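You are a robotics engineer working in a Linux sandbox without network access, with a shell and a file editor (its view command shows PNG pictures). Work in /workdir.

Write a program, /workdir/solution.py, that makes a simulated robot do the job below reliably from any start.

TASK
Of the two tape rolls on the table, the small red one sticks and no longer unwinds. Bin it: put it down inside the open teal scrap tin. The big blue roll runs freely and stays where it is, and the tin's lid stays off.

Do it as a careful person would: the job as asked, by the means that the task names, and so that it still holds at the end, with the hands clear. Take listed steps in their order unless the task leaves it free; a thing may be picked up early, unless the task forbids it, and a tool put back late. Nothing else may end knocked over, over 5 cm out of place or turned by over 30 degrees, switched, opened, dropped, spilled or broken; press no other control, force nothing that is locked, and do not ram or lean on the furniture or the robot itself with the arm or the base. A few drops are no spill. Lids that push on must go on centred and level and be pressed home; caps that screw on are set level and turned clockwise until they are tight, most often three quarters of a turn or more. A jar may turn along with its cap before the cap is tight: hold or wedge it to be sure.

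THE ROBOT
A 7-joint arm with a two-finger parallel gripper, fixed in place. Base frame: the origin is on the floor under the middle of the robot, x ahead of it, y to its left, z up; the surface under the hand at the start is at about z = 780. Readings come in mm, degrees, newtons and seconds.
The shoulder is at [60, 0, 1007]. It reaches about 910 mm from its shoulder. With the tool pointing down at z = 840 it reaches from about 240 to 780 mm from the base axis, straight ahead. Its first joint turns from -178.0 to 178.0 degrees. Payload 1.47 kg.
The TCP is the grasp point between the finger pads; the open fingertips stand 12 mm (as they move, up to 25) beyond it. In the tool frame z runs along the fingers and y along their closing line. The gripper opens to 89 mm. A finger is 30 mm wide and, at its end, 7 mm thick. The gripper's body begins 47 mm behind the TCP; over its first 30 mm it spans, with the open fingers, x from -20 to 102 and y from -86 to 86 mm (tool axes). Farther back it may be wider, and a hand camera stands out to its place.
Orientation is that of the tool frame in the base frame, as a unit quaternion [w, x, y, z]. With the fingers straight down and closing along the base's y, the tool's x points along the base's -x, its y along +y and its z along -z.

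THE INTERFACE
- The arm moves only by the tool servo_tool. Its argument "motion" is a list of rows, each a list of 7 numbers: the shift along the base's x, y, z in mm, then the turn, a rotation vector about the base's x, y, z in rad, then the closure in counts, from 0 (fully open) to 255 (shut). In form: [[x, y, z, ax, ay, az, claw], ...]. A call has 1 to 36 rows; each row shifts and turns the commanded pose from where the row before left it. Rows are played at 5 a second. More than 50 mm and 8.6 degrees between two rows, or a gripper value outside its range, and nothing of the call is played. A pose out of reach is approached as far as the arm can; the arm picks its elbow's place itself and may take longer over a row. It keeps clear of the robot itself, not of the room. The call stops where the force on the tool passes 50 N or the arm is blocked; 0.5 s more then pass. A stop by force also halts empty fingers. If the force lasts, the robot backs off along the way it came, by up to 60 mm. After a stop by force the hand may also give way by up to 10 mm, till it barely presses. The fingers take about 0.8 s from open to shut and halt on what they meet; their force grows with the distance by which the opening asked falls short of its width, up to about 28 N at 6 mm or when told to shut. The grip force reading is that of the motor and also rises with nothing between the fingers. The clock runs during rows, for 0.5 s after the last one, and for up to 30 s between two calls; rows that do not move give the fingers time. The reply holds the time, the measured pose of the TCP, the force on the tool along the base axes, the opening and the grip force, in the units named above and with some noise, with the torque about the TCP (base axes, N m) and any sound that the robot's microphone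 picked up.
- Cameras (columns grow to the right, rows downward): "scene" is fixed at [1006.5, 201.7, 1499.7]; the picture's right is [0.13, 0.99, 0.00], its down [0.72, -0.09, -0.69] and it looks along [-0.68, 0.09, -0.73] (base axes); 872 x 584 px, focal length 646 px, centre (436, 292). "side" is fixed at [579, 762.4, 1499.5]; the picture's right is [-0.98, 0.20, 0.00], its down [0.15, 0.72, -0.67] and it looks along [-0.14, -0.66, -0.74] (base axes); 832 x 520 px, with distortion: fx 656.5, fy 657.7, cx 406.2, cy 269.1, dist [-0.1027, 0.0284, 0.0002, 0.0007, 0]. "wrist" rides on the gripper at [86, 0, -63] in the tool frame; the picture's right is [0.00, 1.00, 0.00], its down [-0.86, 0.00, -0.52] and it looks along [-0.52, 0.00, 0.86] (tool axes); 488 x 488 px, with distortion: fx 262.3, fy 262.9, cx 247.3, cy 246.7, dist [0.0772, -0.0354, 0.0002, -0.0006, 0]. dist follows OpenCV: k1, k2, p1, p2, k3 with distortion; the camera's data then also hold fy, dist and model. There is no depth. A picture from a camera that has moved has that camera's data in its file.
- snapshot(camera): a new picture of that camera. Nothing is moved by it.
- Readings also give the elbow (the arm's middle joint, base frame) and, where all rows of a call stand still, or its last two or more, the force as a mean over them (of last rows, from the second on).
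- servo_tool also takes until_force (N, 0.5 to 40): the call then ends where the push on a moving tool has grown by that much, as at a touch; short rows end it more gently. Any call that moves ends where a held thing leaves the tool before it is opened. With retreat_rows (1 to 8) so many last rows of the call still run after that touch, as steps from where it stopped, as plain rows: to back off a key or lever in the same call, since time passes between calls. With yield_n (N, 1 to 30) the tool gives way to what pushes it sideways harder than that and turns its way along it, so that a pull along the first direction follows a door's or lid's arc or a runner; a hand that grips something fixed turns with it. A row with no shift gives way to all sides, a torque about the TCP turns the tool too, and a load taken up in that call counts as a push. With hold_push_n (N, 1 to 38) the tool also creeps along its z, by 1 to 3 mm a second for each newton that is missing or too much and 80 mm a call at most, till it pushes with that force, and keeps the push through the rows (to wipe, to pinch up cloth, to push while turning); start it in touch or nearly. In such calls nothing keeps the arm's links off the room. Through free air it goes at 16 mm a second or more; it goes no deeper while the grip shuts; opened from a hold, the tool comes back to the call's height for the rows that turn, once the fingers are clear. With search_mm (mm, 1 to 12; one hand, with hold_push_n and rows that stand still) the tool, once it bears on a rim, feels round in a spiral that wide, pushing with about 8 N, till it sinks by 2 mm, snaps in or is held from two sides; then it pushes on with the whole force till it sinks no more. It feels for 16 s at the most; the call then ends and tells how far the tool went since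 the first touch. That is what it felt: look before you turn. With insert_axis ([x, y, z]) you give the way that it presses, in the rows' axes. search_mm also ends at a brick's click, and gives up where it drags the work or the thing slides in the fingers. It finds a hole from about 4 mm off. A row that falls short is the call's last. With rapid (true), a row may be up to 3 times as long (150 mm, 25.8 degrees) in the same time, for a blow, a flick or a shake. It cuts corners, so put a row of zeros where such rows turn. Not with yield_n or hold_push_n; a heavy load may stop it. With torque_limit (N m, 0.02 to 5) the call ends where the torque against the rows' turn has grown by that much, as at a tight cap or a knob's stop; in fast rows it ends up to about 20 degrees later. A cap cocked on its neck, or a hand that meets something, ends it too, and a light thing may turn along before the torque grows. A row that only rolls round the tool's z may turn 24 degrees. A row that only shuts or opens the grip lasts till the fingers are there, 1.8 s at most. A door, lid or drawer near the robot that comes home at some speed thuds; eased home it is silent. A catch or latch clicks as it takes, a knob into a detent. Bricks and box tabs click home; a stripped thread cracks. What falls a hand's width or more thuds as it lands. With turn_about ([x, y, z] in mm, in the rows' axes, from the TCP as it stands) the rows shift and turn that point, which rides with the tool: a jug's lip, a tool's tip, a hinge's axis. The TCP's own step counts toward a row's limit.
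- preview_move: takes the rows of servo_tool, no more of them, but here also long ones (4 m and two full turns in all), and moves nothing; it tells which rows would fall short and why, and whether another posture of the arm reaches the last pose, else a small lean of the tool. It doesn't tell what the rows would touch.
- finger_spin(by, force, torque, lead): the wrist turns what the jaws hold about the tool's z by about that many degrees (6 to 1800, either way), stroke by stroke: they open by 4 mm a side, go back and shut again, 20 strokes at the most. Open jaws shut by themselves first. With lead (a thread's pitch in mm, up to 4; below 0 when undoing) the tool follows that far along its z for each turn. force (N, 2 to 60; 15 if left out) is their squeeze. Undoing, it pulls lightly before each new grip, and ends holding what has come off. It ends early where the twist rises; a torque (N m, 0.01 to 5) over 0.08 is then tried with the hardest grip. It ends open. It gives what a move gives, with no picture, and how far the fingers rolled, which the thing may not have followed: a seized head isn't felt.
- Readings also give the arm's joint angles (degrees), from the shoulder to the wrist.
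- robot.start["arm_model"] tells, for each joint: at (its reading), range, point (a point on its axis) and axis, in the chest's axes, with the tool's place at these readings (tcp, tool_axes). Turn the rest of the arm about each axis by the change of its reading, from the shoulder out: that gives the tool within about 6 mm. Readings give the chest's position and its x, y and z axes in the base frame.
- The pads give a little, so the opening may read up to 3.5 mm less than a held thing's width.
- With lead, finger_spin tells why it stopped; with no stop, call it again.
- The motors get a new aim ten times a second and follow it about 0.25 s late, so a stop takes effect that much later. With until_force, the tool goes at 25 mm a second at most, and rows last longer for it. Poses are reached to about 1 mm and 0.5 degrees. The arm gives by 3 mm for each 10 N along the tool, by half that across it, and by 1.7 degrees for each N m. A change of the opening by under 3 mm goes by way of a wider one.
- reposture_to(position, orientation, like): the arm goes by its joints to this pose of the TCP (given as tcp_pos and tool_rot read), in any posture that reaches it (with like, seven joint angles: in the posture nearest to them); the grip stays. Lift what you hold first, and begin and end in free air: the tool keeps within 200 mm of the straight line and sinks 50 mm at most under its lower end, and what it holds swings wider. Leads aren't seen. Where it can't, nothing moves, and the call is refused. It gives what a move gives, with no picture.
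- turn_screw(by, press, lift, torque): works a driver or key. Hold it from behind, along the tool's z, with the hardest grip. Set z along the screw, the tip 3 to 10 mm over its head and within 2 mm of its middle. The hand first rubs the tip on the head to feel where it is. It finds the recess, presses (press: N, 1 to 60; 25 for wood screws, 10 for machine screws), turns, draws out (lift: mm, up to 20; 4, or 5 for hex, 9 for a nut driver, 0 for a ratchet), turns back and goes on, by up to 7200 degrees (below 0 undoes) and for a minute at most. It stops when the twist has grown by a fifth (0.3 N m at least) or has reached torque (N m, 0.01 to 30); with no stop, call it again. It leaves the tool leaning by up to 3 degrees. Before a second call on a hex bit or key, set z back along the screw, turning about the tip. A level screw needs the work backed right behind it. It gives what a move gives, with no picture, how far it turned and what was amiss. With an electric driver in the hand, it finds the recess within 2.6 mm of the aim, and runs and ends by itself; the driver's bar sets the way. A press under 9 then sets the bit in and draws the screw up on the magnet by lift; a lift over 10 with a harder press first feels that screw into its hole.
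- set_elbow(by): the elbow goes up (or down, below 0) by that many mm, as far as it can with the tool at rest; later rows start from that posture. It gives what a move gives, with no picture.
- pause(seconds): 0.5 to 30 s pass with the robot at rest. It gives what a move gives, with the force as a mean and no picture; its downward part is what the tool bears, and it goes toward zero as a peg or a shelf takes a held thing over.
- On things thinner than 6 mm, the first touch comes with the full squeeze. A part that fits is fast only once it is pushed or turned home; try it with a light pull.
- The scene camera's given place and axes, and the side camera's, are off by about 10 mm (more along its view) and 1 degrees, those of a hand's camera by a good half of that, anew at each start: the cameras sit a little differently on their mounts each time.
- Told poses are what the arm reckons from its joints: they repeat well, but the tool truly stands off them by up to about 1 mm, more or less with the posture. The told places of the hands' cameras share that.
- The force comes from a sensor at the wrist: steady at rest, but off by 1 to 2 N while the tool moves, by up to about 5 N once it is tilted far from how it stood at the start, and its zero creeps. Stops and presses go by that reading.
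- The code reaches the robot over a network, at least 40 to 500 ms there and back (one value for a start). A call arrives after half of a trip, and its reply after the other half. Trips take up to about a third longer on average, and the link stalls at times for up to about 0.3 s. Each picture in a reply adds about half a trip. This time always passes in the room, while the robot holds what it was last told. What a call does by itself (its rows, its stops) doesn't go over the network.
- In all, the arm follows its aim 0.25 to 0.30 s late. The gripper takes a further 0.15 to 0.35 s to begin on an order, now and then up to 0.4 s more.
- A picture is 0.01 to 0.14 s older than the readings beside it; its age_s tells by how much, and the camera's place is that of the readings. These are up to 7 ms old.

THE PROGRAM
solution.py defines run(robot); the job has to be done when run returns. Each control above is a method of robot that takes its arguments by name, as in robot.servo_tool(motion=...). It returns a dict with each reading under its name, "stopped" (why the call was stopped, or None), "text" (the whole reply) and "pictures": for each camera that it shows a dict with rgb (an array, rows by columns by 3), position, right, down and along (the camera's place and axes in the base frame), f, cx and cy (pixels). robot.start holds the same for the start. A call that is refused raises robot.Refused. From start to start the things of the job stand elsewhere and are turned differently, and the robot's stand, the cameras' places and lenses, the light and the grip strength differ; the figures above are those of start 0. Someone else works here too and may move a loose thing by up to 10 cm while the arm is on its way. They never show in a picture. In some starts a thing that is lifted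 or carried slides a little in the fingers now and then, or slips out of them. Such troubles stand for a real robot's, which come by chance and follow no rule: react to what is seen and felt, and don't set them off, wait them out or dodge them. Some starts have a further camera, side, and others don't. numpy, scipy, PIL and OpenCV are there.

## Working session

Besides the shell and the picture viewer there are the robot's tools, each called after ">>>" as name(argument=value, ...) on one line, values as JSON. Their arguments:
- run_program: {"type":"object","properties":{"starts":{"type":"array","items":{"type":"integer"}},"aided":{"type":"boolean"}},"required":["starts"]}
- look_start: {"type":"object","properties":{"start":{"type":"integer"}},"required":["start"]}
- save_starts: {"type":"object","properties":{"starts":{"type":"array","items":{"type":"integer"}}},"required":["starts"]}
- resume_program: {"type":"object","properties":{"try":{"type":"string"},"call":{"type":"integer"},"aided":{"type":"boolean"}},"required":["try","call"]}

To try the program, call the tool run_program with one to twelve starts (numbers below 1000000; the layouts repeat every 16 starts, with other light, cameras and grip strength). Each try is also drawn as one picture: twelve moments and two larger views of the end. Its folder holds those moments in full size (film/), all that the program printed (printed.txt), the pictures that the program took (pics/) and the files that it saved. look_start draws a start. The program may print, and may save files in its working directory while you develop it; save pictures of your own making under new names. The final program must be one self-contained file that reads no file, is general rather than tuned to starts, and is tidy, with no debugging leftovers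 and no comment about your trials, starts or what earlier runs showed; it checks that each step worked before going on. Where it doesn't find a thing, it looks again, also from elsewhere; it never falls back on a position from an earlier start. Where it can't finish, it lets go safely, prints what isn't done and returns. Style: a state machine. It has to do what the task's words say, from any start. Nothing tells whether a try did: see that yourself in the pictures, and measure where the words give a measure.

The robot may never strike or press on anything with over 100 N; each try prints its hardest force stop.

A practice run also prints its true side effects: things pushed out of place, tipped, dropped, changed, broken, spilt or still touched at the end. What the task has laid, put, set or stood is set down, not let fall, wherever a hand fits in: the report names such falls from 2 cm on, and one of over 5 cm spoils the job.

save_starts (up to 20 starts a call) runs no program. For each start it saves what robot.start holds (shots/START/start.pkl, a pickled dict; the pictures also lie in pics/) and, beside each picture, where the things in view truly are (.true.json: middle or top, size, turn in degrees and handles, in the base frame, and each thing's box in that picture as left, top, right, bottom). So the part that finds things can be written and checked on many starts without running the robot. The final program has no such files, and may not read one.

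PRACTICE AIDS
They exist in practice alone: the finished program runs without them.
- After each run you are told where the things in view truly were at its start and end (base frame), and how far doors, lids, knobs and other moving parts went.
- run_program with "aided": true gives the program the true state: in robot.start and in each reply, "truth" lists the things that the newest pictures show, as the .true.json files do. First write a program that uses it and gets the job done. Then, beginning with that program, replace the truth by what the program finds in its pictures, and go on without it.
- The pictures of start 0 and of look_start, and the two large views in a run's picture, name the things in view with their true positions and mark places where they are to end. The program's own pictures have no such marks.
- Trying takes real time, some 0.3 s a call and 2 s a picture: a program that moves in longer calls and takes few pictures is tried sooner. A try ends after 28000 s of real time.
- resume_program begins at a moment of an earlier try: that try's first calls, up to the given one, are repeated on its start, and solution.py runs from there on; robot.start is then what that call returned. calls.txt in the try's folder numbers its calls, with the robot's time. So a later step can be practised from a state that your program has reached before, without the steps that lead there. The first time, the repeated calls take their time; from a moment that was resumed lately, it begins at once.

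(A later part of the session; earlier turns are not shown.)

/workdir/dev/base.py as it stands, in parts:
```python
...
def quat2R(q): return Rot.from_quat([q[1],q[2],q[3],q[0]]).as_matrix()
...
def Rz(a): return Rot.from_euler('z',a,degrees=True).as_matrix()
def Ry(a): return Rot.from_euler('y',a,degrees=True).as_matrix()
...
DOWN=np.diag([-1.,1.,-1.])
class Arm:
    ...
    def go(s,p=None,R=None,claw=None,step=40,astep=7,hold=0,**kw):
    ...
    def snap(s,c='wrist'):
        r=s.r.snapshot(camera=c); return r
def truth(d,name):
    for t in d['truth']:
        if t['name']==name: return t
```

View /tmp/a.png

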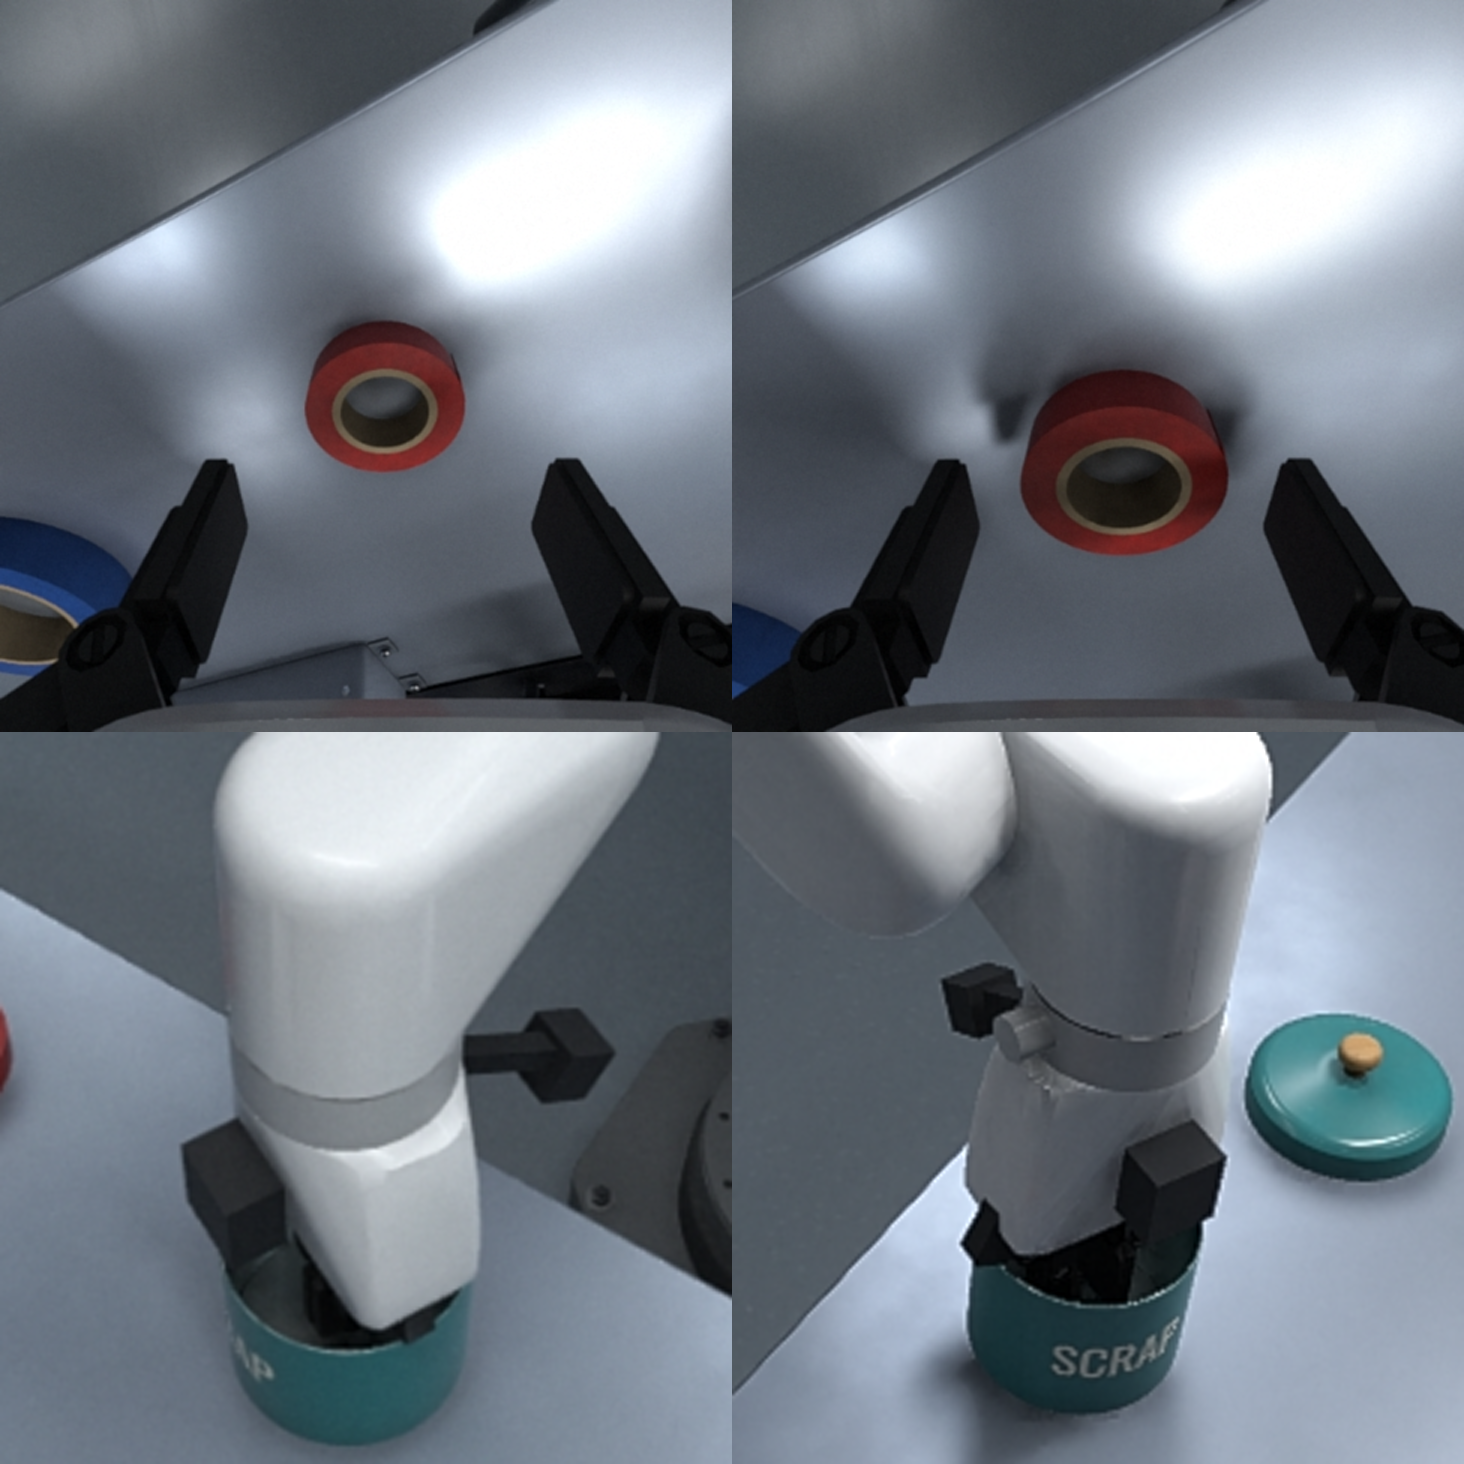

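```bash
cd /workdir; cat >> dev/base.py <<'E'
def cl(w): return int(np.clip(round((88.7-w)/0.35),0,255))
def tipz(w): return -90.9+np.sqrt(55**2-(w/2-9)**2)+61
def show(a,tag):
    r=a.snap()
    for t in r['truth']:
        if t['name'] in('insulating tape','scrap tin'): print('   ',tag,t['name'],t['centre'],'tilt',t['tilt'],t['foot_top_z'])
    return r
E
cat > dev/p2.py <<'E'
def run(robot):
    a=Arm(robot)
    roll=np.array(truth(robot.start,'insulating tape')['centre']); tin=np.array(truth(robot.start,'scrap tin')['centre'])
    R=Rz(20)@DOWN; y=R[:,1]
    g=roll+20*y; g[2]=799-9+24.5
    a.go(g+[0,0,60],R,claw=cl(32),hold=2)
    a.go(g+[0,0,15],hold=1);show(a,'above')
    a.go(g,step=5,until_force=4); show(a,'down')
    a.go(claw=255,hold=3); show(a,'shut')
    a.go(g+[0,0,110]); show(a,'lift')
    t=tin+6*y; t[2]=920
    a.go(t); show(a,'over')
    t[2]=850; a.go(t,step=15)
    t[2]=800; a.go(t,step=5,until_force=3); show(a,'in')
    a.go(claw=cl(27),hold=3); show(a,'open')
    t[2]=920; a.go(t); show(a,'out')
E
cat dev/base.py dev/p2.py > solution.py
```

```text
(no output)
```

>>> run_program(starts=[0], aided=true)

```text
start 0: the program ran to its end; ended at 21 s after 18 calls; force stops 0; side effects: none; picture: runs/003_start0/film.png
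truly, at the start (base frame, mm): insulating tape middle [664.0, 233.0, 789.0], turned -130.0 degrees; scrap tin middle [511.0, 398.0, 820.0], turned 98.0 degrees; lid middle [396.0, 566.0, 802.0], turned -45.0 degrees
truly, at the end (base frame, mm): insulating tape middle [579.0, 273.0, 789.0], turned -130.0 degrees; scrap tin middle [509.0, 404.0, 820.0], turned 97.0 degrees; lid middle [396.0, 566.0, 802.0], turned -45.0 degrees; pusher back button middle [912.0, 304.0, 832.0], slid to -0.0 (shut 0.0, open 5.0)
truly, parts that move: pusher back button slides from 0 (shut) to 5 (open) mm: -0 at the start, -0 to -0 on the way, -0 at the end; stack press button slides from 0 (shut) to 5 (open) mm: -0 at the start, -0 to -0 on the way, -0 at the end; cell call button slides from 0 (shut) to 5 (open) mm: -0 at the start, -0 to -0 on the way, -0 at the end; clamp switch turns from -45 (shut) to 45 (open) degrees: -45 at the start, -45 to -45 on the way, -45 at the end; middle cupboard right door turns from 0 (shut) to 110 (open) degrees: 0 at the start, 0 to 0 on the way, 0 at the end; middle cupboard left door turns from 0 (shut) to 110 (open) degrees: 0 at the start, 0 to 0 on the way, 0 at the end
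go [657.2 251.8 874.5] -> [657.3, 251.7, 875.2] rot err 0.3 F [0.1, -0.1, 0.0] w 32.5 0.0 stop None
go [657.2 251.8 829.5] -> [657.0, 251.5, 829.7] rot err 0.3 F [0.0, -0.3, 0.0] w 32.5 0.1 stop None
    above insulating tape [664.0, 233.0, 789.0] tilt 0 [780.0, 799.0]
    above scrap tin [511.0, 398.0, 820.0] tilt 0 [780.0, 860.0]
go [657.2 251.8 814.5] -> [657.1, 251.5, 814.5] rot err 0.3 F [-0.1, 0.2, 0.0] w 32.5 0.1 stop None
    down insulating tape [664.0, 233.0, 789.0] tilt 0 [780.0, 799.0]
    down scrap tin [511.0, 398.0, 820.0] tilt 0 [780.0, 860.0]
go [657.2 251.8 814.5] -> [657.0, 251.4, 814.5] rot err 0.3 F [0.0, 0.0, 0.0] w 21.2 28.2 stop None
    shut insulating tape [664.0, 232.0, 790.0] tilt 0 [780.0, 799.0]
    shut scrap tin [511.0, 398.0, 820.0] tilt 0 [780.0, 860.0]
go [657.2 251.8 924.5] -> [656.9, 251.0, 923.6] rot err 0.3 F [0.0, 0.3, -1.1] w 21.2 28.0 stop None
    lift insulating tape [664.0, 232.0, 901.0] tilt 0 [891.0, 910.0]
    lift scrap tin [511.0, 398.0, 820.0] tilt 0 [780.0, 860.0]
go [508.9 403.6 920. ] -> [509.0, 404.1, 920.4] rot err 0.2 F [0.0, -0.1, -0.1] w 0.0 20.8 stop stopped in row 6: the held thing left the tool; the commanded pose is now the measured one
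    over insulating tape [579.0, 273.0, 789.0] tilt 0 [780.0, 799.0]
    over scrap tin [511.0, 398.0, 820.0] tilt 0 [780.0, 860.0]
go [508.9 403.6 850. ] -> [508.5, 403.1, 850.0] rot err 0.2 F [0.3, 0.2, 0.0] w 0.0 21.9 stop None
go [508.9 403.6 800. ] -> [508.4, 403.4, 826.8] rot err 0.1 F [0.4, -0.2, 0.6] w 0.0 20.4 stop stopped in row 7: the force on the tool changed by as much as was asked; the commanded pose now lies on the row's line, as far along as the tool got
    in insulating tape [579.0, 273.0, 789.0] tilt 0 [780.0, 799.0]
    in scrap tin [511.0, 399.0, 820.0] tilt 0 [780.0, 860.0]
go [508.4 403.4 826.8] -> [508.9, 403.7, 828.8] rot err 0.2 F [-0.1, -0.4, 2.8] w 27.5 0.1 stop None
    open insulating tape [579.0, 273.0, 789.0] tilt 0 [780.0, 799.0]
    open scrap tin [509.0, 404.0, 820.0] tilt 0 [780.0, 860.0]
go [508.9 403.6 920. ] -> [508.9, 403.4, 919.7] rot err 0.1 F [0.2, 0.0, -0.3] w 28.1 0.1 stop None
    out insulating tape [579.0, 273.0, 789.0] tilt 0 [780.0, 799.0]
    out scrap tin [509.0, 404.0, 820.0] tilt 0 [780.0, 860.0]
```

```bash
cd /workdir/runs/003_start0; cat calls.txt | cut -c1-200; ls pics | grep png; python3 - <<'E'
import cv2,numpy as np,glob
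f=sorted(glob.glob('pics/*wrist.png'))[1:7]
a=[cv2.imread(x) for x in f]
cv2.imwrite('/tmp/a.png',np.vstack([np.hstack(a[:3]),np.hstack(a[3:6])]))
E
```

```text
1 2.9 s servo_tool
2 4.2 s servo_tool
3 4.3 s snapshot
4 5.8 s servo_tool
5 6.0 s snapshot
6 7.9 s servo_tool
7 8.1 s snapshot
8 9.5 s servo_tool
9 9.7 s snapshot
10 12.1 s servo_tool
11 12.2 s snapshot
12 14.1 s servo_tool
13 16.1 s servo_tool
14 16.2 s snapshot
15 18.6 s servo_tool
16 18.9 s snapshot
17 20.3 s servo_tool
18 20.5 s snapshot
000_scene.png
000_side.png
000_wrist.png
003_wrist.png
006_wrist.png
008_wrist.png
010_wrist.png
013_wrist.png
016_wrist.png
019_wrist.png
021_wrist.png
```

View /tmp/a.png

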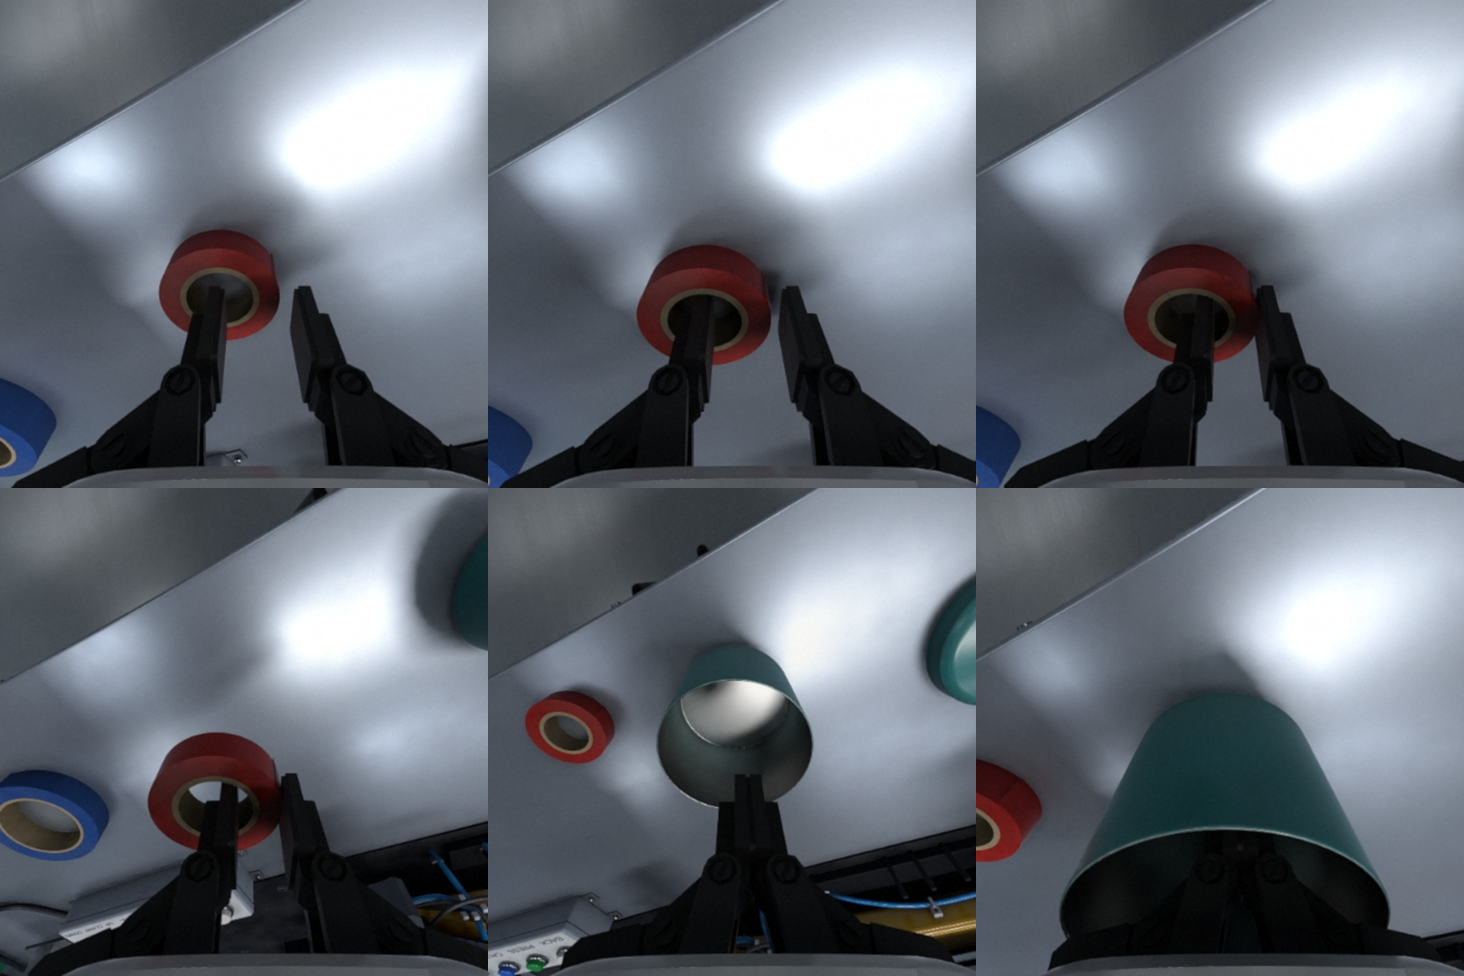

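>>> run_program(starts=[16,5], aided=true)

```text
start 16: the program ran to its end; ended at 20 s after 18 calls; force stops 0; side effects: none; picture: runs/004_start16/film.png
truly, at the start (base frame, mm): insulating tape middle [664.0, 233.0, 789.0], turned -130.0 degrees; scrap tin middle [511.0, 398.0, 820.0], turned 98.0 degrees
truly, at the end (base frame, mm): insulating tape middle [597.0, 224.0, 789.0], turned -136.0 degrees; scrap tin middle [509.0, 403.0, 820.0], turned 97.0 degrees; lid middle [396.0, 566.0, 802.0], turned -45.0 degrees; pusher back button middle [912.0, 304.0, 832.0], slid to -0.0 (shut 0.0, open 5.0)
truly, parts that move: pusher back button slides from 0 (shut) to 5 (open) mm: -0 at the start, -0 to -0 on the way, -0 at the end; stack press button slides from 0 (shut) to 5 (open) mm: -0 at the start, -0 to -0 on the way, -0 at the end; cell call button slides from 0 (shut) to 5 (open) mm: -0 at the start, -0 to -0 on the way, -0 at the end; clamp switch turns from -45 (shut) to 45 (open) degrees: -45 at the start, -45 to -45 on the way, -45 at the end; middle cupboard right door turns from 0 (shut) to 110 (open) degrees: 0 at the start, 0 to 0 on the way, 0 at the end; middle cupboard left door turns from 0 (shut) to 110 (open) degrees: 0 at the start, 0 to 0 on the way, 0 at the end
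go [657.2 251.8 874.5] -> [656.7, 252.0, 873.9] rot err 0.4 F [-0.2, -0.3, -0.1] w 32.1 0.1 stop None
go [657.2 251.8 829.5] -> [656.9, 252.4, 829.5] rot err 0.3 F [-0.1, -0.1, 0.0] w 32.1 0.1 stop None
    above insulating tape [597.0, 224.0, 789.0] tilt 0 [780.0, 799.0]
    above scrap tin [511.0, 398.0, 820.0] tilt 0 [780.0, 860.0]
go [657.2 251.8 814.5] -> [657.1, 251.9, 814.6] rot err 0.4 F [0.0, -0.2, 0.0] w 32.1 0.1 stop None
    down insulating tape [597.0, 224.0, 789.0] tilt 0 [780.0, 799.0]
    down scrap tin [511.0, 398.0, 820.0] tilt 0 [780.0, 860.0]
go [657.2 251.8 814.5] -> [656.9, 252.0, 814.4] rot err 0.4 F [0.0, -0.2, 0.2] w 0.0 22.2 stop None
    shut insulating tape [597.0, 224.0, 789.0] tilt 0 [780.0, 799.0]
    shut scrap tin [511.0, 398.0, 820.0] tilt 0 [780.0, 860.0]
go [657.2 251.8 924.5] -> [657.1, 252.3, 924.9] rot err 0.1 F [0.0, 0.4, 0.2] w 0.0 21.3 stop None
    lift insulating tape [597.0, 224.0, 789.0] tilt 0 [780.0, 799.0]
    lift scrap tin [511.0, 398.0, 820.0] tilt 0 [780.0, 860.0]
go [508.9 403.6 920. ] -> [508.9, 403.3, 920.1] rot err 0.3 F [-0.5, 0.0, 0.3] w 0.0 21.8 stop None
    over insulating tape [597.0, 224.0, 789.0] tilt 0 [780.0, 799.0]
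    over scrap tin [511.0, 398.0, 820.0] tilt 0 [780.0, 860.0]
go [508.9 403.6 850. ] -> [508.5, 403.7, 850.0] rot err 0.1 F [-0.1, -0.1, 0.3] w 0.0 22.4 stop None
go [508.9 403.6 800. ] -> [509.6, 403.4, 825.6] rot err 0.3 F [0.0, -0.3, 0.1] w 0.0 21.6 stop stopped in row 7: the force on the tool changed by as much as was asked; the commanded pose now lies on the row's line, as far along as the tool got
    in insulating tape [597.0, 224.0, 789.0] tilt 0 [780.0, 799.0]
    in scrap tin [511.0, 398.0, 820.0] tilt 0 [780.0, 860.0]
go [509.6 403.4 825.6] -> [509.0, 404.4, 828.1] rot err 0.2 F [-0.1, -0.2, 3.6] w 27.3 0.1 stop None
    open insulating tape [597.0, 224.0, 789.0] tilt 0 [780.0, 799.0]
    open scrap tin [509.0, 403.0, 820.0] tilt 0 [780.0, 860.0]
go [508.9 403.6 920. ] -> [508.1, 404.7, 920.2] rot err 0.2 F [-0.3, 0.0, 0.3] w 27.9 0.1 stop None
    out insulating tape [597.0, 224.0, 789.0] tilt 0 [780.0, 799.0]
    out scrap tin [509.0, 403.0, 820.0] tilt 0 [780.0, 860.0]

start 5: the program ran to its end; ended at 27 s after 18 calls; force stops 0; side effects: none; picture: runs/004_start5/film.png
truly, at the start (base frame, mm): insulating tape middle [633.0, 385.0, 789.0], turned -170.0 degrees; scrap tin middle [478.0, 335.0, 820.0], turned 136.0 degrees; lid middle [431.0, 531.0, 802.0], turned -45.0 degrees
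truly, at the end (base frame, mm): insulating tape middle [483.0, 322.0, 793.0], turned -170.0 degrees; scrap tin middle [479.0, 334.0, 820.0], turned 137.0 degrees; lid middle [431.0, 531.0, 802.0], turned -45.0 degrees; masking tape middle [740.0, 89.0, 792.0], turned -45.0 degrees
truly, parts that move: pusher back button slides from 0 (shut) to 5 (open) mm: -0 at the start, -0 to -0 on the way, -0 at the end; stack press button slides from 0 (shut) to 5 (open) mm: -0 at the start, -0 to -0 on the way, -0 at the end; stack pusher slides from 90 (shut) to -500 (open) mm: 0 at the start, 0 to 0 on the way, 0 at the end; middle cupboard left door turns from 0 (shut) to 110 (open) degrees: 0 at the start, 0 to 0 on the way, 0 at the end
go [626.2 403.8 874.5] -> [626.1, 403.3, 875.4] rot err 0.1 F [-0.2, 0.1, 0.2] w 32.8 0.1 stop None
go [626.2 403.8 829.5] -> [626.3, 403.5, 829.5] rot err 0.1 F [-0.1, 0.2, 0.2] w 32.8 0.1 stop None
    above insulating tape [633.0, 385.0, 789.0] tilt 0 [780.0, 799.0]
    above scrap tin [478.0, 335.0, 820.0] tilt 0 [780.0, 860.0]
go [626.2 403.8 814.5] -> [626.1, 403.6, 815.2] rot err 0.1 F [-0.3, -0.3, 0.1] w 32.8 0.1 stop None
    down insulating tape [633.0, 385.0, 789.0] tilt 0 [780.0, 799.0]
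    down scrap tin [478.0, 335.0, 820.0] tilt 0 [780.0, 860.0]
go [626.2 403.8 814.5] -> [626.1, 403.6, 815.1] rot err 0.1 F [-0.3, 0.0, 0.3] w 20.8 27.9 stop None
    shut insulating tape [633.0, 385.0, 790.0] tilt 0 [780.0, 799.0]
    shut scrap tin [478.0, 335.0, 820.0] tilt 0 [780.0, 860.0]
go [626.2 403.8 924.5] -> [625.8, 403.3, 923.4] rot err 0.1 F [-0.1, 0.0, -0.4] w 20.8 28.2 stop None
    lift insulating tape [633.0, 385.0, 898.0] tilt 0 [888.0, 908.0]
    lift scrap tin [478.0, 335.0, 820.0] tilt 0 [780.0, 860.0]
go [475.9 340.6 920. ] -> [476.0, 341.0, 920.6] rot err 0.2 F [0.0, -0.1, -0.1] w 20.8 28.2 stop None
    over insulating tape [483.0, 322.0, 895.0] tilt 0 [885.0, 904.0]
    over scrap tin [478.0, 335.0, 820.0] tilt 0 [780.0, 860.0]
go [475.9 340.6 850. ] -> [476.6, 341.1, 850.7] rot err 0.2 F [0.2, 0.0, -0.4] w 22.0 28.0 stop None
go [475.9 340.6 800. ] -> [476.7, 341.4, 835.9] rot err 0.2 F [0.1, 0.2, -0.5] w 22.0 27.7 stop stopped in row 5: the force on the tool changed by as much as was asked; the commanded pose now lies on the row's line, as far along as the tool got
    in insulating tape [484.0, 322.0, 814.0] tilt 17 [794.0, 834.0]
    in scrap tin [479.0, 332.0, 820.0] tilt 0 [780.0, 860.0]
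go [476.7 341.4 835.9] -> [477.1, 341.3, 836.2] rot err 0.1 F [0.1, -0.3, 0.1] w 26.8 0.0 stop None
    open insulating tape [483.0, 322.0, 793.0] tilt 0 [784.0, 803.0]
    open scrap tin [479.0, 334.0, 820.0] tilt 0 [780.0, 860.0]
go [475.9 340.6 920. ] -> [476.0, 339.7, 920.3] rot err 0.2 F [-0.1, -0.4, -0.4] w 27.2 0.0 stop None
    out insulating tape [483.0, 322.0, 793.0] tilt 0 [784.0, 803.0]
    out scrap tin [479.0, 334.0, 820.0] tilt 0 [780.0, 860.0]
```

```bash
cd /workdir; cat > dev/p3.py <<'E'
def run(robot):
    a=Arm(robot)
    tin=np.array(truth(robot.start,'scrap tin')['centre'])
    az=np.degrees(np.arctan2(tin[1],tin[0]-60))
    R=Rz(az)@DOWN; y=R[:,1]; e=-R[:,0]
    def now(): return np.array(truth(a.snap(),'scrap tin')['centre'])
    a.go([*tin[:2],930],R,claw=cl(21),hold=2)
    for w,oy,ox in ((21,0,0),(27,0,0),(40,0,0),(50,0,0),(21,5,0),(21,10,0),(21,0,15),(21,0,25)):
        tin=now()
        t=tin+oy*y+ox*e
        a.go([*t[:2],895],claw=cl(w),hold=1)
        r=a.go([*t[:2],800],step=4,until_force=2)
        print('RES',w,oy,ox,r['tcp_pos'][2],r['contact_force'],now()-tin)
        a.go([*t[:2],895])
    for th in (20,35,-20,-35):
      for xe in (0,-12):
        tin=now()
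        Rt=Rz(az)@Ry(-abs(th))@(DOWN if th>0 else Rz(180)@DOWN); z=Rt[:,2]
        E=np.array([*tin[:2],860])+xe*e
        if th==-20 and xe==0: a.go([*tin[:2],950]); a.go(R=Rz(az+90)@DOWN); a.go(R=Rz(az+179)@DOWN)
        a.go(E-50*z,Rt,claw=cl(21),hold=1)
        r=a.go(E+50*z,step=4,until_force=2)
        print('RES tilt',th,xe,np.dot(np.array(r['tcp_pos'])-E,z),r['contact_force'],now()-tin)
        a.snap('side');a.snap('scene')
        a.go(E-50*z)
E
cat dev/base.py dev/p3.py > solution.py
```

```text
(no output)
```

>>> run_program(starts=[0], aided=true)

```text
start 0: the program ran to its end; ended at 127 s after 100 calls; force stops 0; side effects: none; picture: runs/005_start0/film.png
truly, at the start (base frame, mm): insulating tape middle [664.0, 233.0, 789.0], turned -130.0 degrees; scrap tin middle [511.0, 398.0, 820.0], turned 98.0 degrees; lid middle [396.0, 566.0, 802.0], turned -45.0 degrees
truly, at the end (base frame, mm): insulating tape middle [664.0, 233.0, 789.0], turned -130.0 degrees; scrap tin middle [508.0, 402.0, 820.0], turned 99.0 degrees; lid middle [396.0, 566.0, 802.0], turned -45.0 degrees; pusher back button middle [912.0, 304.0, 832.0], slid to -0.0 (shut 0.0, open 5.0)
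truly, parts that move: pusher back button slides from 0 (shut) to 5 (open) mm: -0 at the start, -0 to -0 on the way, -0 at the end; middle cupboard left door turns from 0 (shut) to 110 (open) degrees: 0 at the start, 0 to 0 on the way, 0 at the end
ilt 35 -12 21.95121775640799 [1.9, 2.3, -0.6] [0. 0. 0.]
go [479.5 376.1 901. ] -> [479.4, 375.5, 901.2] rot err 0.2 F [1.3, 2.2, -1.8] w 21.5 0.1 stop None
go [509. 403. 950.] -> [508.4, 402.4, 949.0] rot err 0.2 F [1.1, 1.9, -1.7] w 21.5 0.1 stop None
go [509. 403. 950.] -> [509.3, 401.9, 950.0] rot err 57.0 F [0.8, 1.0, -0.5] w 21.5 0.0 stop None
go [509. 403. 950.] -> [508.9, 402.3, 949.6] rot err 142.5 F [1.0, 0.8, -0.4] w 21.5 0.0 stop None
go [496.2 391.7 907. ] -> [495.9, 391.2, 906.5] rot err 142.3 F [1.1, 2.2, -1.6] w 21.5 0.1 stop None
go [521.8 414.3 813. ] -> [510.4, 404.4, 856.1] rot err 142.3 F [1.3, 2.6, -1.0] w 21.5 0.1 stop stopped in row 17: the force on the tool changed by as much as was asked; the commanded pose now lies on the row's line, as far along as the tool got
RES tilt -20 0 4.340650925803139 [1.3, 2.6, -1.0] [0. 0. 0.]
go [496.2 391.7 907. ] -> [495.0, 390.9, 906.3] rot err 0.2 F [1.1, 2.1, -1.9] w 21.5 0.1 stop None
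go [487.2 383.7 907. ] -> [495.7, 390.5, 906.9] rot err 130.7 F [0.7, 2.1, -1.3] w 21.5 0.0 stop None
go [512.8 406.4 813. ] -> [509.3, 402.9, 858.2] rot err 130.7 F [1.1, 1.9, -1.0] w 21.5 0.0 stop stopped in row 16: the force on the tool changed by as much as was asked; the commanded pose now lies on the row's line, as far along as the tool got
RES tilt -20 -12 5.84999068097269 [1.1, 1.9, -1.0] [0. 0. 0.]
go [487.2 383.7 907. ] -> [486.5, 383.2, 906.3] rot err 0.0 F [0.9, 2.0, -1.5] w 21.5 0.0 stop None
go [487.5 384.  901. ] -> [486.6, 383.7, 907.2] rot err 130.5 F [1.1, 1.9, -1.3] w 21.5 0.1 stop None
go [530.5 422.  819. ] -> [512.6, 406.4, 857.4] rot err 130.6 F [1.0, 2.2, -1.0] w 21.5 0.0 stop stopped in row 17: the force on the tool changed by as much as was asked; the commanded pose now lies on the row's line, as far along as the tool got
RES tilt -35 0 4.968391901763508 [1.0, 2.2, -1.0] [ 0. -1.  0.]
go [487.5 384.  901. ] -> [486.7, 383.3, 900.2] rot err 0.2 F [1.1, 1.8, -1.5] w 21.5 0.1 stop None
go [478.5 375.1 901. ] -> [486.9, 383.7, 900.2] rot err 129.1 F [1.0, 2.1, -1.4] w 21.5 0.0 stop None
go [521.5 413.  819. ] -> [508.9, 402.9, 858.8] rot err 129.2 F [1.1, 1.8, -0.7] w 21.2 0.0 stop stopped in row 15: the force on the tool changed by as much as was asked; the commanded pose now lies on the row's line, as far along as the tool got
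RES tilt -35 -12 8.164463446168085 [1.1, 1.8, -0.7] [-1.  0.  0.]
go [478.5 375.1 901. ] -> [478.2, 374.6, 900.7] rot err 0.2 F [1.2, 2.1, -1.3] w 21.5 0.1 stop None
```

```bash
cd /workdir; grep RES $(ls -d runs/* | tail -1)/printed.txt
```

```text
RES 21 0 0 827.8 [0.2, 0.3, 0.8] [0. 1. 0.]
RES 27 0 0 829.3 [0.4, -0.2, 0.3] [0. 0. 0.]
RES 40 0 0 834.6 [-0.4, -0.2, 0.8] [0. 0. 0.]
RES 50 0 0 838.3 [-0.4, -0.1, 0.7] [0. 0. 0.]
RES 21 5 0 831.0 [0.2, 0.1, -0.1] [-1.  0.  0.]
RES 21 10 0 835.3 [0.3, -0.2, 0.0] [0. 1. 0.]
RES 21 0 15 831.4 [0.4, 0.2, 0.1] [0. 0. 0.]
RES 21 0 25 883.5 [0.0, 0.0, 0.1] [0. 1. 0.]
RES tilt 20 0 30.370804052691184 [0.7, 0.8, -0.5] [1. 1. 0.]
RES tilt 20 -12 27.663420734335944 [0.7, 1.0, -0.9] [-2. -1.  0.]
RES tilt 35 0 26.591205602312566 [1.5, 2.6, -0.7] [2. 2. 0.]
RES tilt 35 -12 21.95121775640799 [1.9, 2.3, -0.6] [0. 0. 0.]
RES tilt -20 0 4.340650925803139 [1.3, 2.6, -1.0] [0. 0. 0.]
RES tilt -20 -12 5.84999068097269 [1.1, 1.9, -1.0] [0. 0. 0.]
RES tilt -35 0 4.968391901763508 [1.0, 2.2, -1.0] [ 0. -1.  0.]
RES tilt -35 -12 8.164463446168085 [1.1, 1.8, -0.7] [-1.  0.  0.]
```

```bash
cd /workdir; cat > dev/p4.py <<'E'
def run(robot):
    a=Arm(robot)
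    def now(n): return np.array(truth(a.snap(),n)['centre'])
    roll=np.array(truth(robot.start,'insulating tape')['centre']); tin=np.array(truth(robot.start,'scrap tin')['centre'])
    az=np.degrees(np.arctan2(roll[1],roll[0]-60))
    th=35
    a.go([roll[0]-60,roll[1]-40,1000]); a.go(R=Rz(az-90)@DOWN)
    R=Rz(az)@Ry(-th)@Rz(180)@DOWN; x,y,z=R.T; e=Rz(az)[:,0]
    a.go(R=R,claw=cl(32))
    a.go(roll-100*z+[0,0,40]); roll=now('insulating tape')
    d=12; t=np.radians(th)
    corner=roll+[0,0,9.5-d]-e*d*(1/np.tan(t)-np.tan(t))/2+20*y
    g=corner+15*x-24.7*z
    a.go(g+[0,0,30],hold=1); show(a,'above')
    a.go(g,step=5,until_force=4); show(a,'down')
    a.go(claw=255,hold=3); show(a,'shut')
    a.go(g+[0,0,110]); c=now('insulating tape'); show(a,'lift')
    for k in range(2):
        a.go(g+[0,40,110]);a.go(g+[0,-40,110]);a.go(g+[0,0,110]);show(a,'shake')
    tin=now('scrap tin'); c=now('insulating tape')
    off=a.p-c
    a.go([*(tin+off)[:2],a.p[2]],hold=1); show(a,'over')
    a.go(np.array([*tin[:2],793.5+42])+off,step=5,until_force=3); show(a,'in')
    a.go(claw=cl(30),hold=3); show(a,'open')
    a.go(a.p-60*z+[0,0,30]); show(a,'out')
E
cat dev/base.py dev/p4.py > solution.py
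```

```text
(no output)
```

>>> run_program(starts=[5], aided=true)

```text
start 5: the program ran to its end; ended at 48 s after 32 calls; force stops 0; side effects: none; picture: runs/006_start5/film.png
truly, at the start (base frame, mm): insulating tape middle [633.0, 385.0, 789.0], turned -170.0 degrees; scrap tin middle [478.0, 335.0, 820.0], turned 136.0 degrees; lid middle [431.0, 531.0, 802.0], turned -45.0 degrees
truly, at the end (base frame, mm): insulating tape middle [482.0, 329.0, 793.0], turned -158.0 degrees; scrap tin middle [483.0, 331.0, 820.0], turned 134.0 degrees; lid middle [431.0, 531.0, 802.0], turned -45.0 degrees; masking tape middle [740.0, 89.0, 792.0], turned -45.0 degrees
truly, parts that move: pusher back button slides from 0 (shut) to 5 (open) mm: -0 at the start, -0 to -0 on the way, -0 at the end; stack press button slides from 0 (shut) to 5 (open) mm: -0 at the start, -0 to -0 on the way, -0 at the end; stack pusher slides from 90 (shut) to -500 (open) mm: 0 at the start, 0 to 0 on the way, 0 at the end
.0, 860.0]
go [639.  364.9 815.3] -> [639.2, 364.7, 815.7] rot err 0.2 F [0.7, 0.1, 0.4] w 32.0 0.1 stop None
    down insulating tape [633.0, 385.0, 789.0] tilt 0 [780.0, 799.0]
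    down scrap tin [478.0, 335.0, 820.0] tilt 0 [780.0, 860.0]
go [639.  364.9 815.3] -> [639.2, 364.7, 816.2] rot err 0.3 F [1.7, 0.4, 2.2] w 18.0 28.0 stop None
    shut insulating tape [632.0, 386.0, 790.0] tilt 1 [780.0, 800.0]
    shut scrap tin [478.0, 335.0, 820.0] tilt 0 [780.0, 860.0]
go [639.  364.9 925.3] -> [638.1, 364.7, 925.0] rot err 0.2 F [0.3, 0.8, 0.2] w 16.0 28.4 stop None
    lift insulating tape [629.0, 385.0, 897.0] tilt 5 [884.0, 911.0]
    lift scrap tin [478.0, 335.0, 820.0] tilt 0 [780.0, 860.0]
go [639.  404.9 925.3] -> [640.7, 403.1, 925.1] rot err 0.2 F [1.0, -0.5, 0.2] w 16.0 27.6 stop None
go [639.  324.9 925.3] -> [638.4, 325.0, 925.8] rot err 0.3 F [0.7, 0.0, 0.3] w 16.0 27.6 stop None
go [639.  364.9 925.3] -> [640.3, 362.6, 925.5] rot err 0.1 F [1.2, -0.2, -0.1] w 16.0 27.5 stop None
    shake insulating tape [630.0, 384.0, 898.0] tilt 5 [884.0, 911.0]
    shake scrap tin [478.0, 335.0, 820.0] tilt 0 [780.0, 860.0]
go [639.  404.9 925.3] -> [639.7, 402.8, 925.5] rot err 0.1 F [0.8, 0.4, -0.1] w 16.0 27.7 stop None
go [639.  324.9 925.3] -> [638.7, 324.0, 925.8] rot err 0.2 F [0.3, 0.6, 0.2] w 16.0 27.8 stop None
go [639.  364.9 925.3] -> [639.0, 365.1, 925.3] rot err 0.2 F [0.9, 0.6, -0.2] w 16.0 28.1 stop None
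    shake insulating tape [630.0, 384.0, 897.0] tilt 5 [884.0, 910.0]
    shake scrap tin [478.0, 335.0, 820.0] tilt 0 [780.0, 860.0]
go [487.  316.9 925.3] -> [487.5, 316.6, 925.4] rot err 0.1 F [0.8, 0.2, 0.3] w 16.0 27.9 stop None
    over insulating tape [478.0, 336.0, 898.0] tilt 5 [884.0, 911.0]
    over scrap tin [478.0, 335.0, 820.0] tilt 0 [780.0, 860.0]
go [487.  316.9 863.8] -> [487.5, 317.1, 863.9] rot err 0.2 F [1.1, 0.2, 0.1] w 16.0 27.6 stop None
    in insulating tape [478.0, 337.0, 836.0] tilt 5 [823.0, 849.0]
    in scrap tin [478.0, 335.0, 820.0] tilt 0 [780.0, 860.0]
go [487.  316.9 863.8] -> [487.4, 317.1, 864.1] rot err 0.2 F [0.4, 0.6, 0.2] w 30.0 0.1 stop None
    open insulating tape [482.0, 330.0, 793.0] tilt 0 [784.0, 803.0]
    open scrap tin [482.0, 331.0, 820.0] tilt 0 [780.0, 860.0]
go [458.4 297.7 943. ] -> [458.5, 297.6, 942.9] rot err 0.1 F [0.6, 0.6, -0.4] w 30.0 0.1 stop None
    out insulating tape [482.0, 329.0, 793.0] tilt 0 [784.0, 803.0]
    out scrap tin [483.0, 331.0, 820.0] tilt 0 [780.0, 860.0]
```

```bash
cd /workdir; cat > dev/p5.py <<'E'
SH=np.array([60.,0,1007])
def azim(p): return np.degrees(np.arctan2(p[1],p[0]-60))
def orient(p,lean,spin): return Rz(azim(p))@Ry(-lean)@Rz(180)@DOWN@Rz(spin)
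def run(robot):
    a=Arm(robot)
    roll=np.array(truth(robot.start,'insulating tape')['centre']); tin=np.array(truth(robot.start,'scrap tin')['centre'])
    j7=robot.start['joint angles'][6]
    x=a.R[:,0]; spin=azim(a.p)-np.degrees(np.arctan2(x[1],x[0])); spin=j7+(spin-j7+180)%360-180
    st=[a.p.copy(),0.,spin]
    def fly(p,lean,spin):
        n=int(np.ceil(max(np.linalg.norm(p-st[0])/40,(abs(spin-st[2])+abs(lean-st[1])+abs(azim(p)-azim(st[0])))/7,1)))
        rows=[]
        for t in np.arange(1,n+1)/n:
            q=st[0]+(p-st[0])*t; R=orient(q,st[1]+(lean-st[1])*t,st[2]+(spin-st[2])*t)
            rows.append([*map(float,q-a.p),*map(float,Rot.from_matrix(R@a.R.T).as_rotvec()),0]); a.p,a.R=q,R
        rows+=[[0]*7]
        while rows:
            l=robot.servo_tool(motion=rows[:36]); rows=rows[36:]
        st[:]=p,lean,spin
        print('POSE',np.round(p),round(lean),spin,'err %.1f %.1f'%(np.linalg.norm(l['tcp_pos']-p),np.degrees(Rot.from_matrix(quat2R(l['tool_rot'])@R.T).magnitude())),l['joint angles'],l['time'],l['stopped'],file=log)
    log=open('log.txt','w'); out=[]
    sg=np.sign(spin)
    for name,T in (('tin',tin),('roll',roll)):
        r=np.hypot(T[0]-60,T[1]); lean=np.clip((r-300)/12,8,35)
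        z=orient(T,lean,0)[:,2]; p=T-z*(1030-T[2])/-z[2]
        for s in (100,50,0,-50,-100):
            fly(p,lean,sg*s); q=a.snap(); out.append((name,q['pictures']['wrist'],q['truth']))
        sg=-sg
    if not getattr(run,'x',0):
        print(robot.preview_move(motion=[[0,0,10,0,0,0,0],[400,300,0,0,0,0,0]]))
    log.close(); pickle.dump(out,open('survey.pkl','wb'))
E
cat dev/base.py dev/p5.py > solution.py
```

```text
(no output)
```

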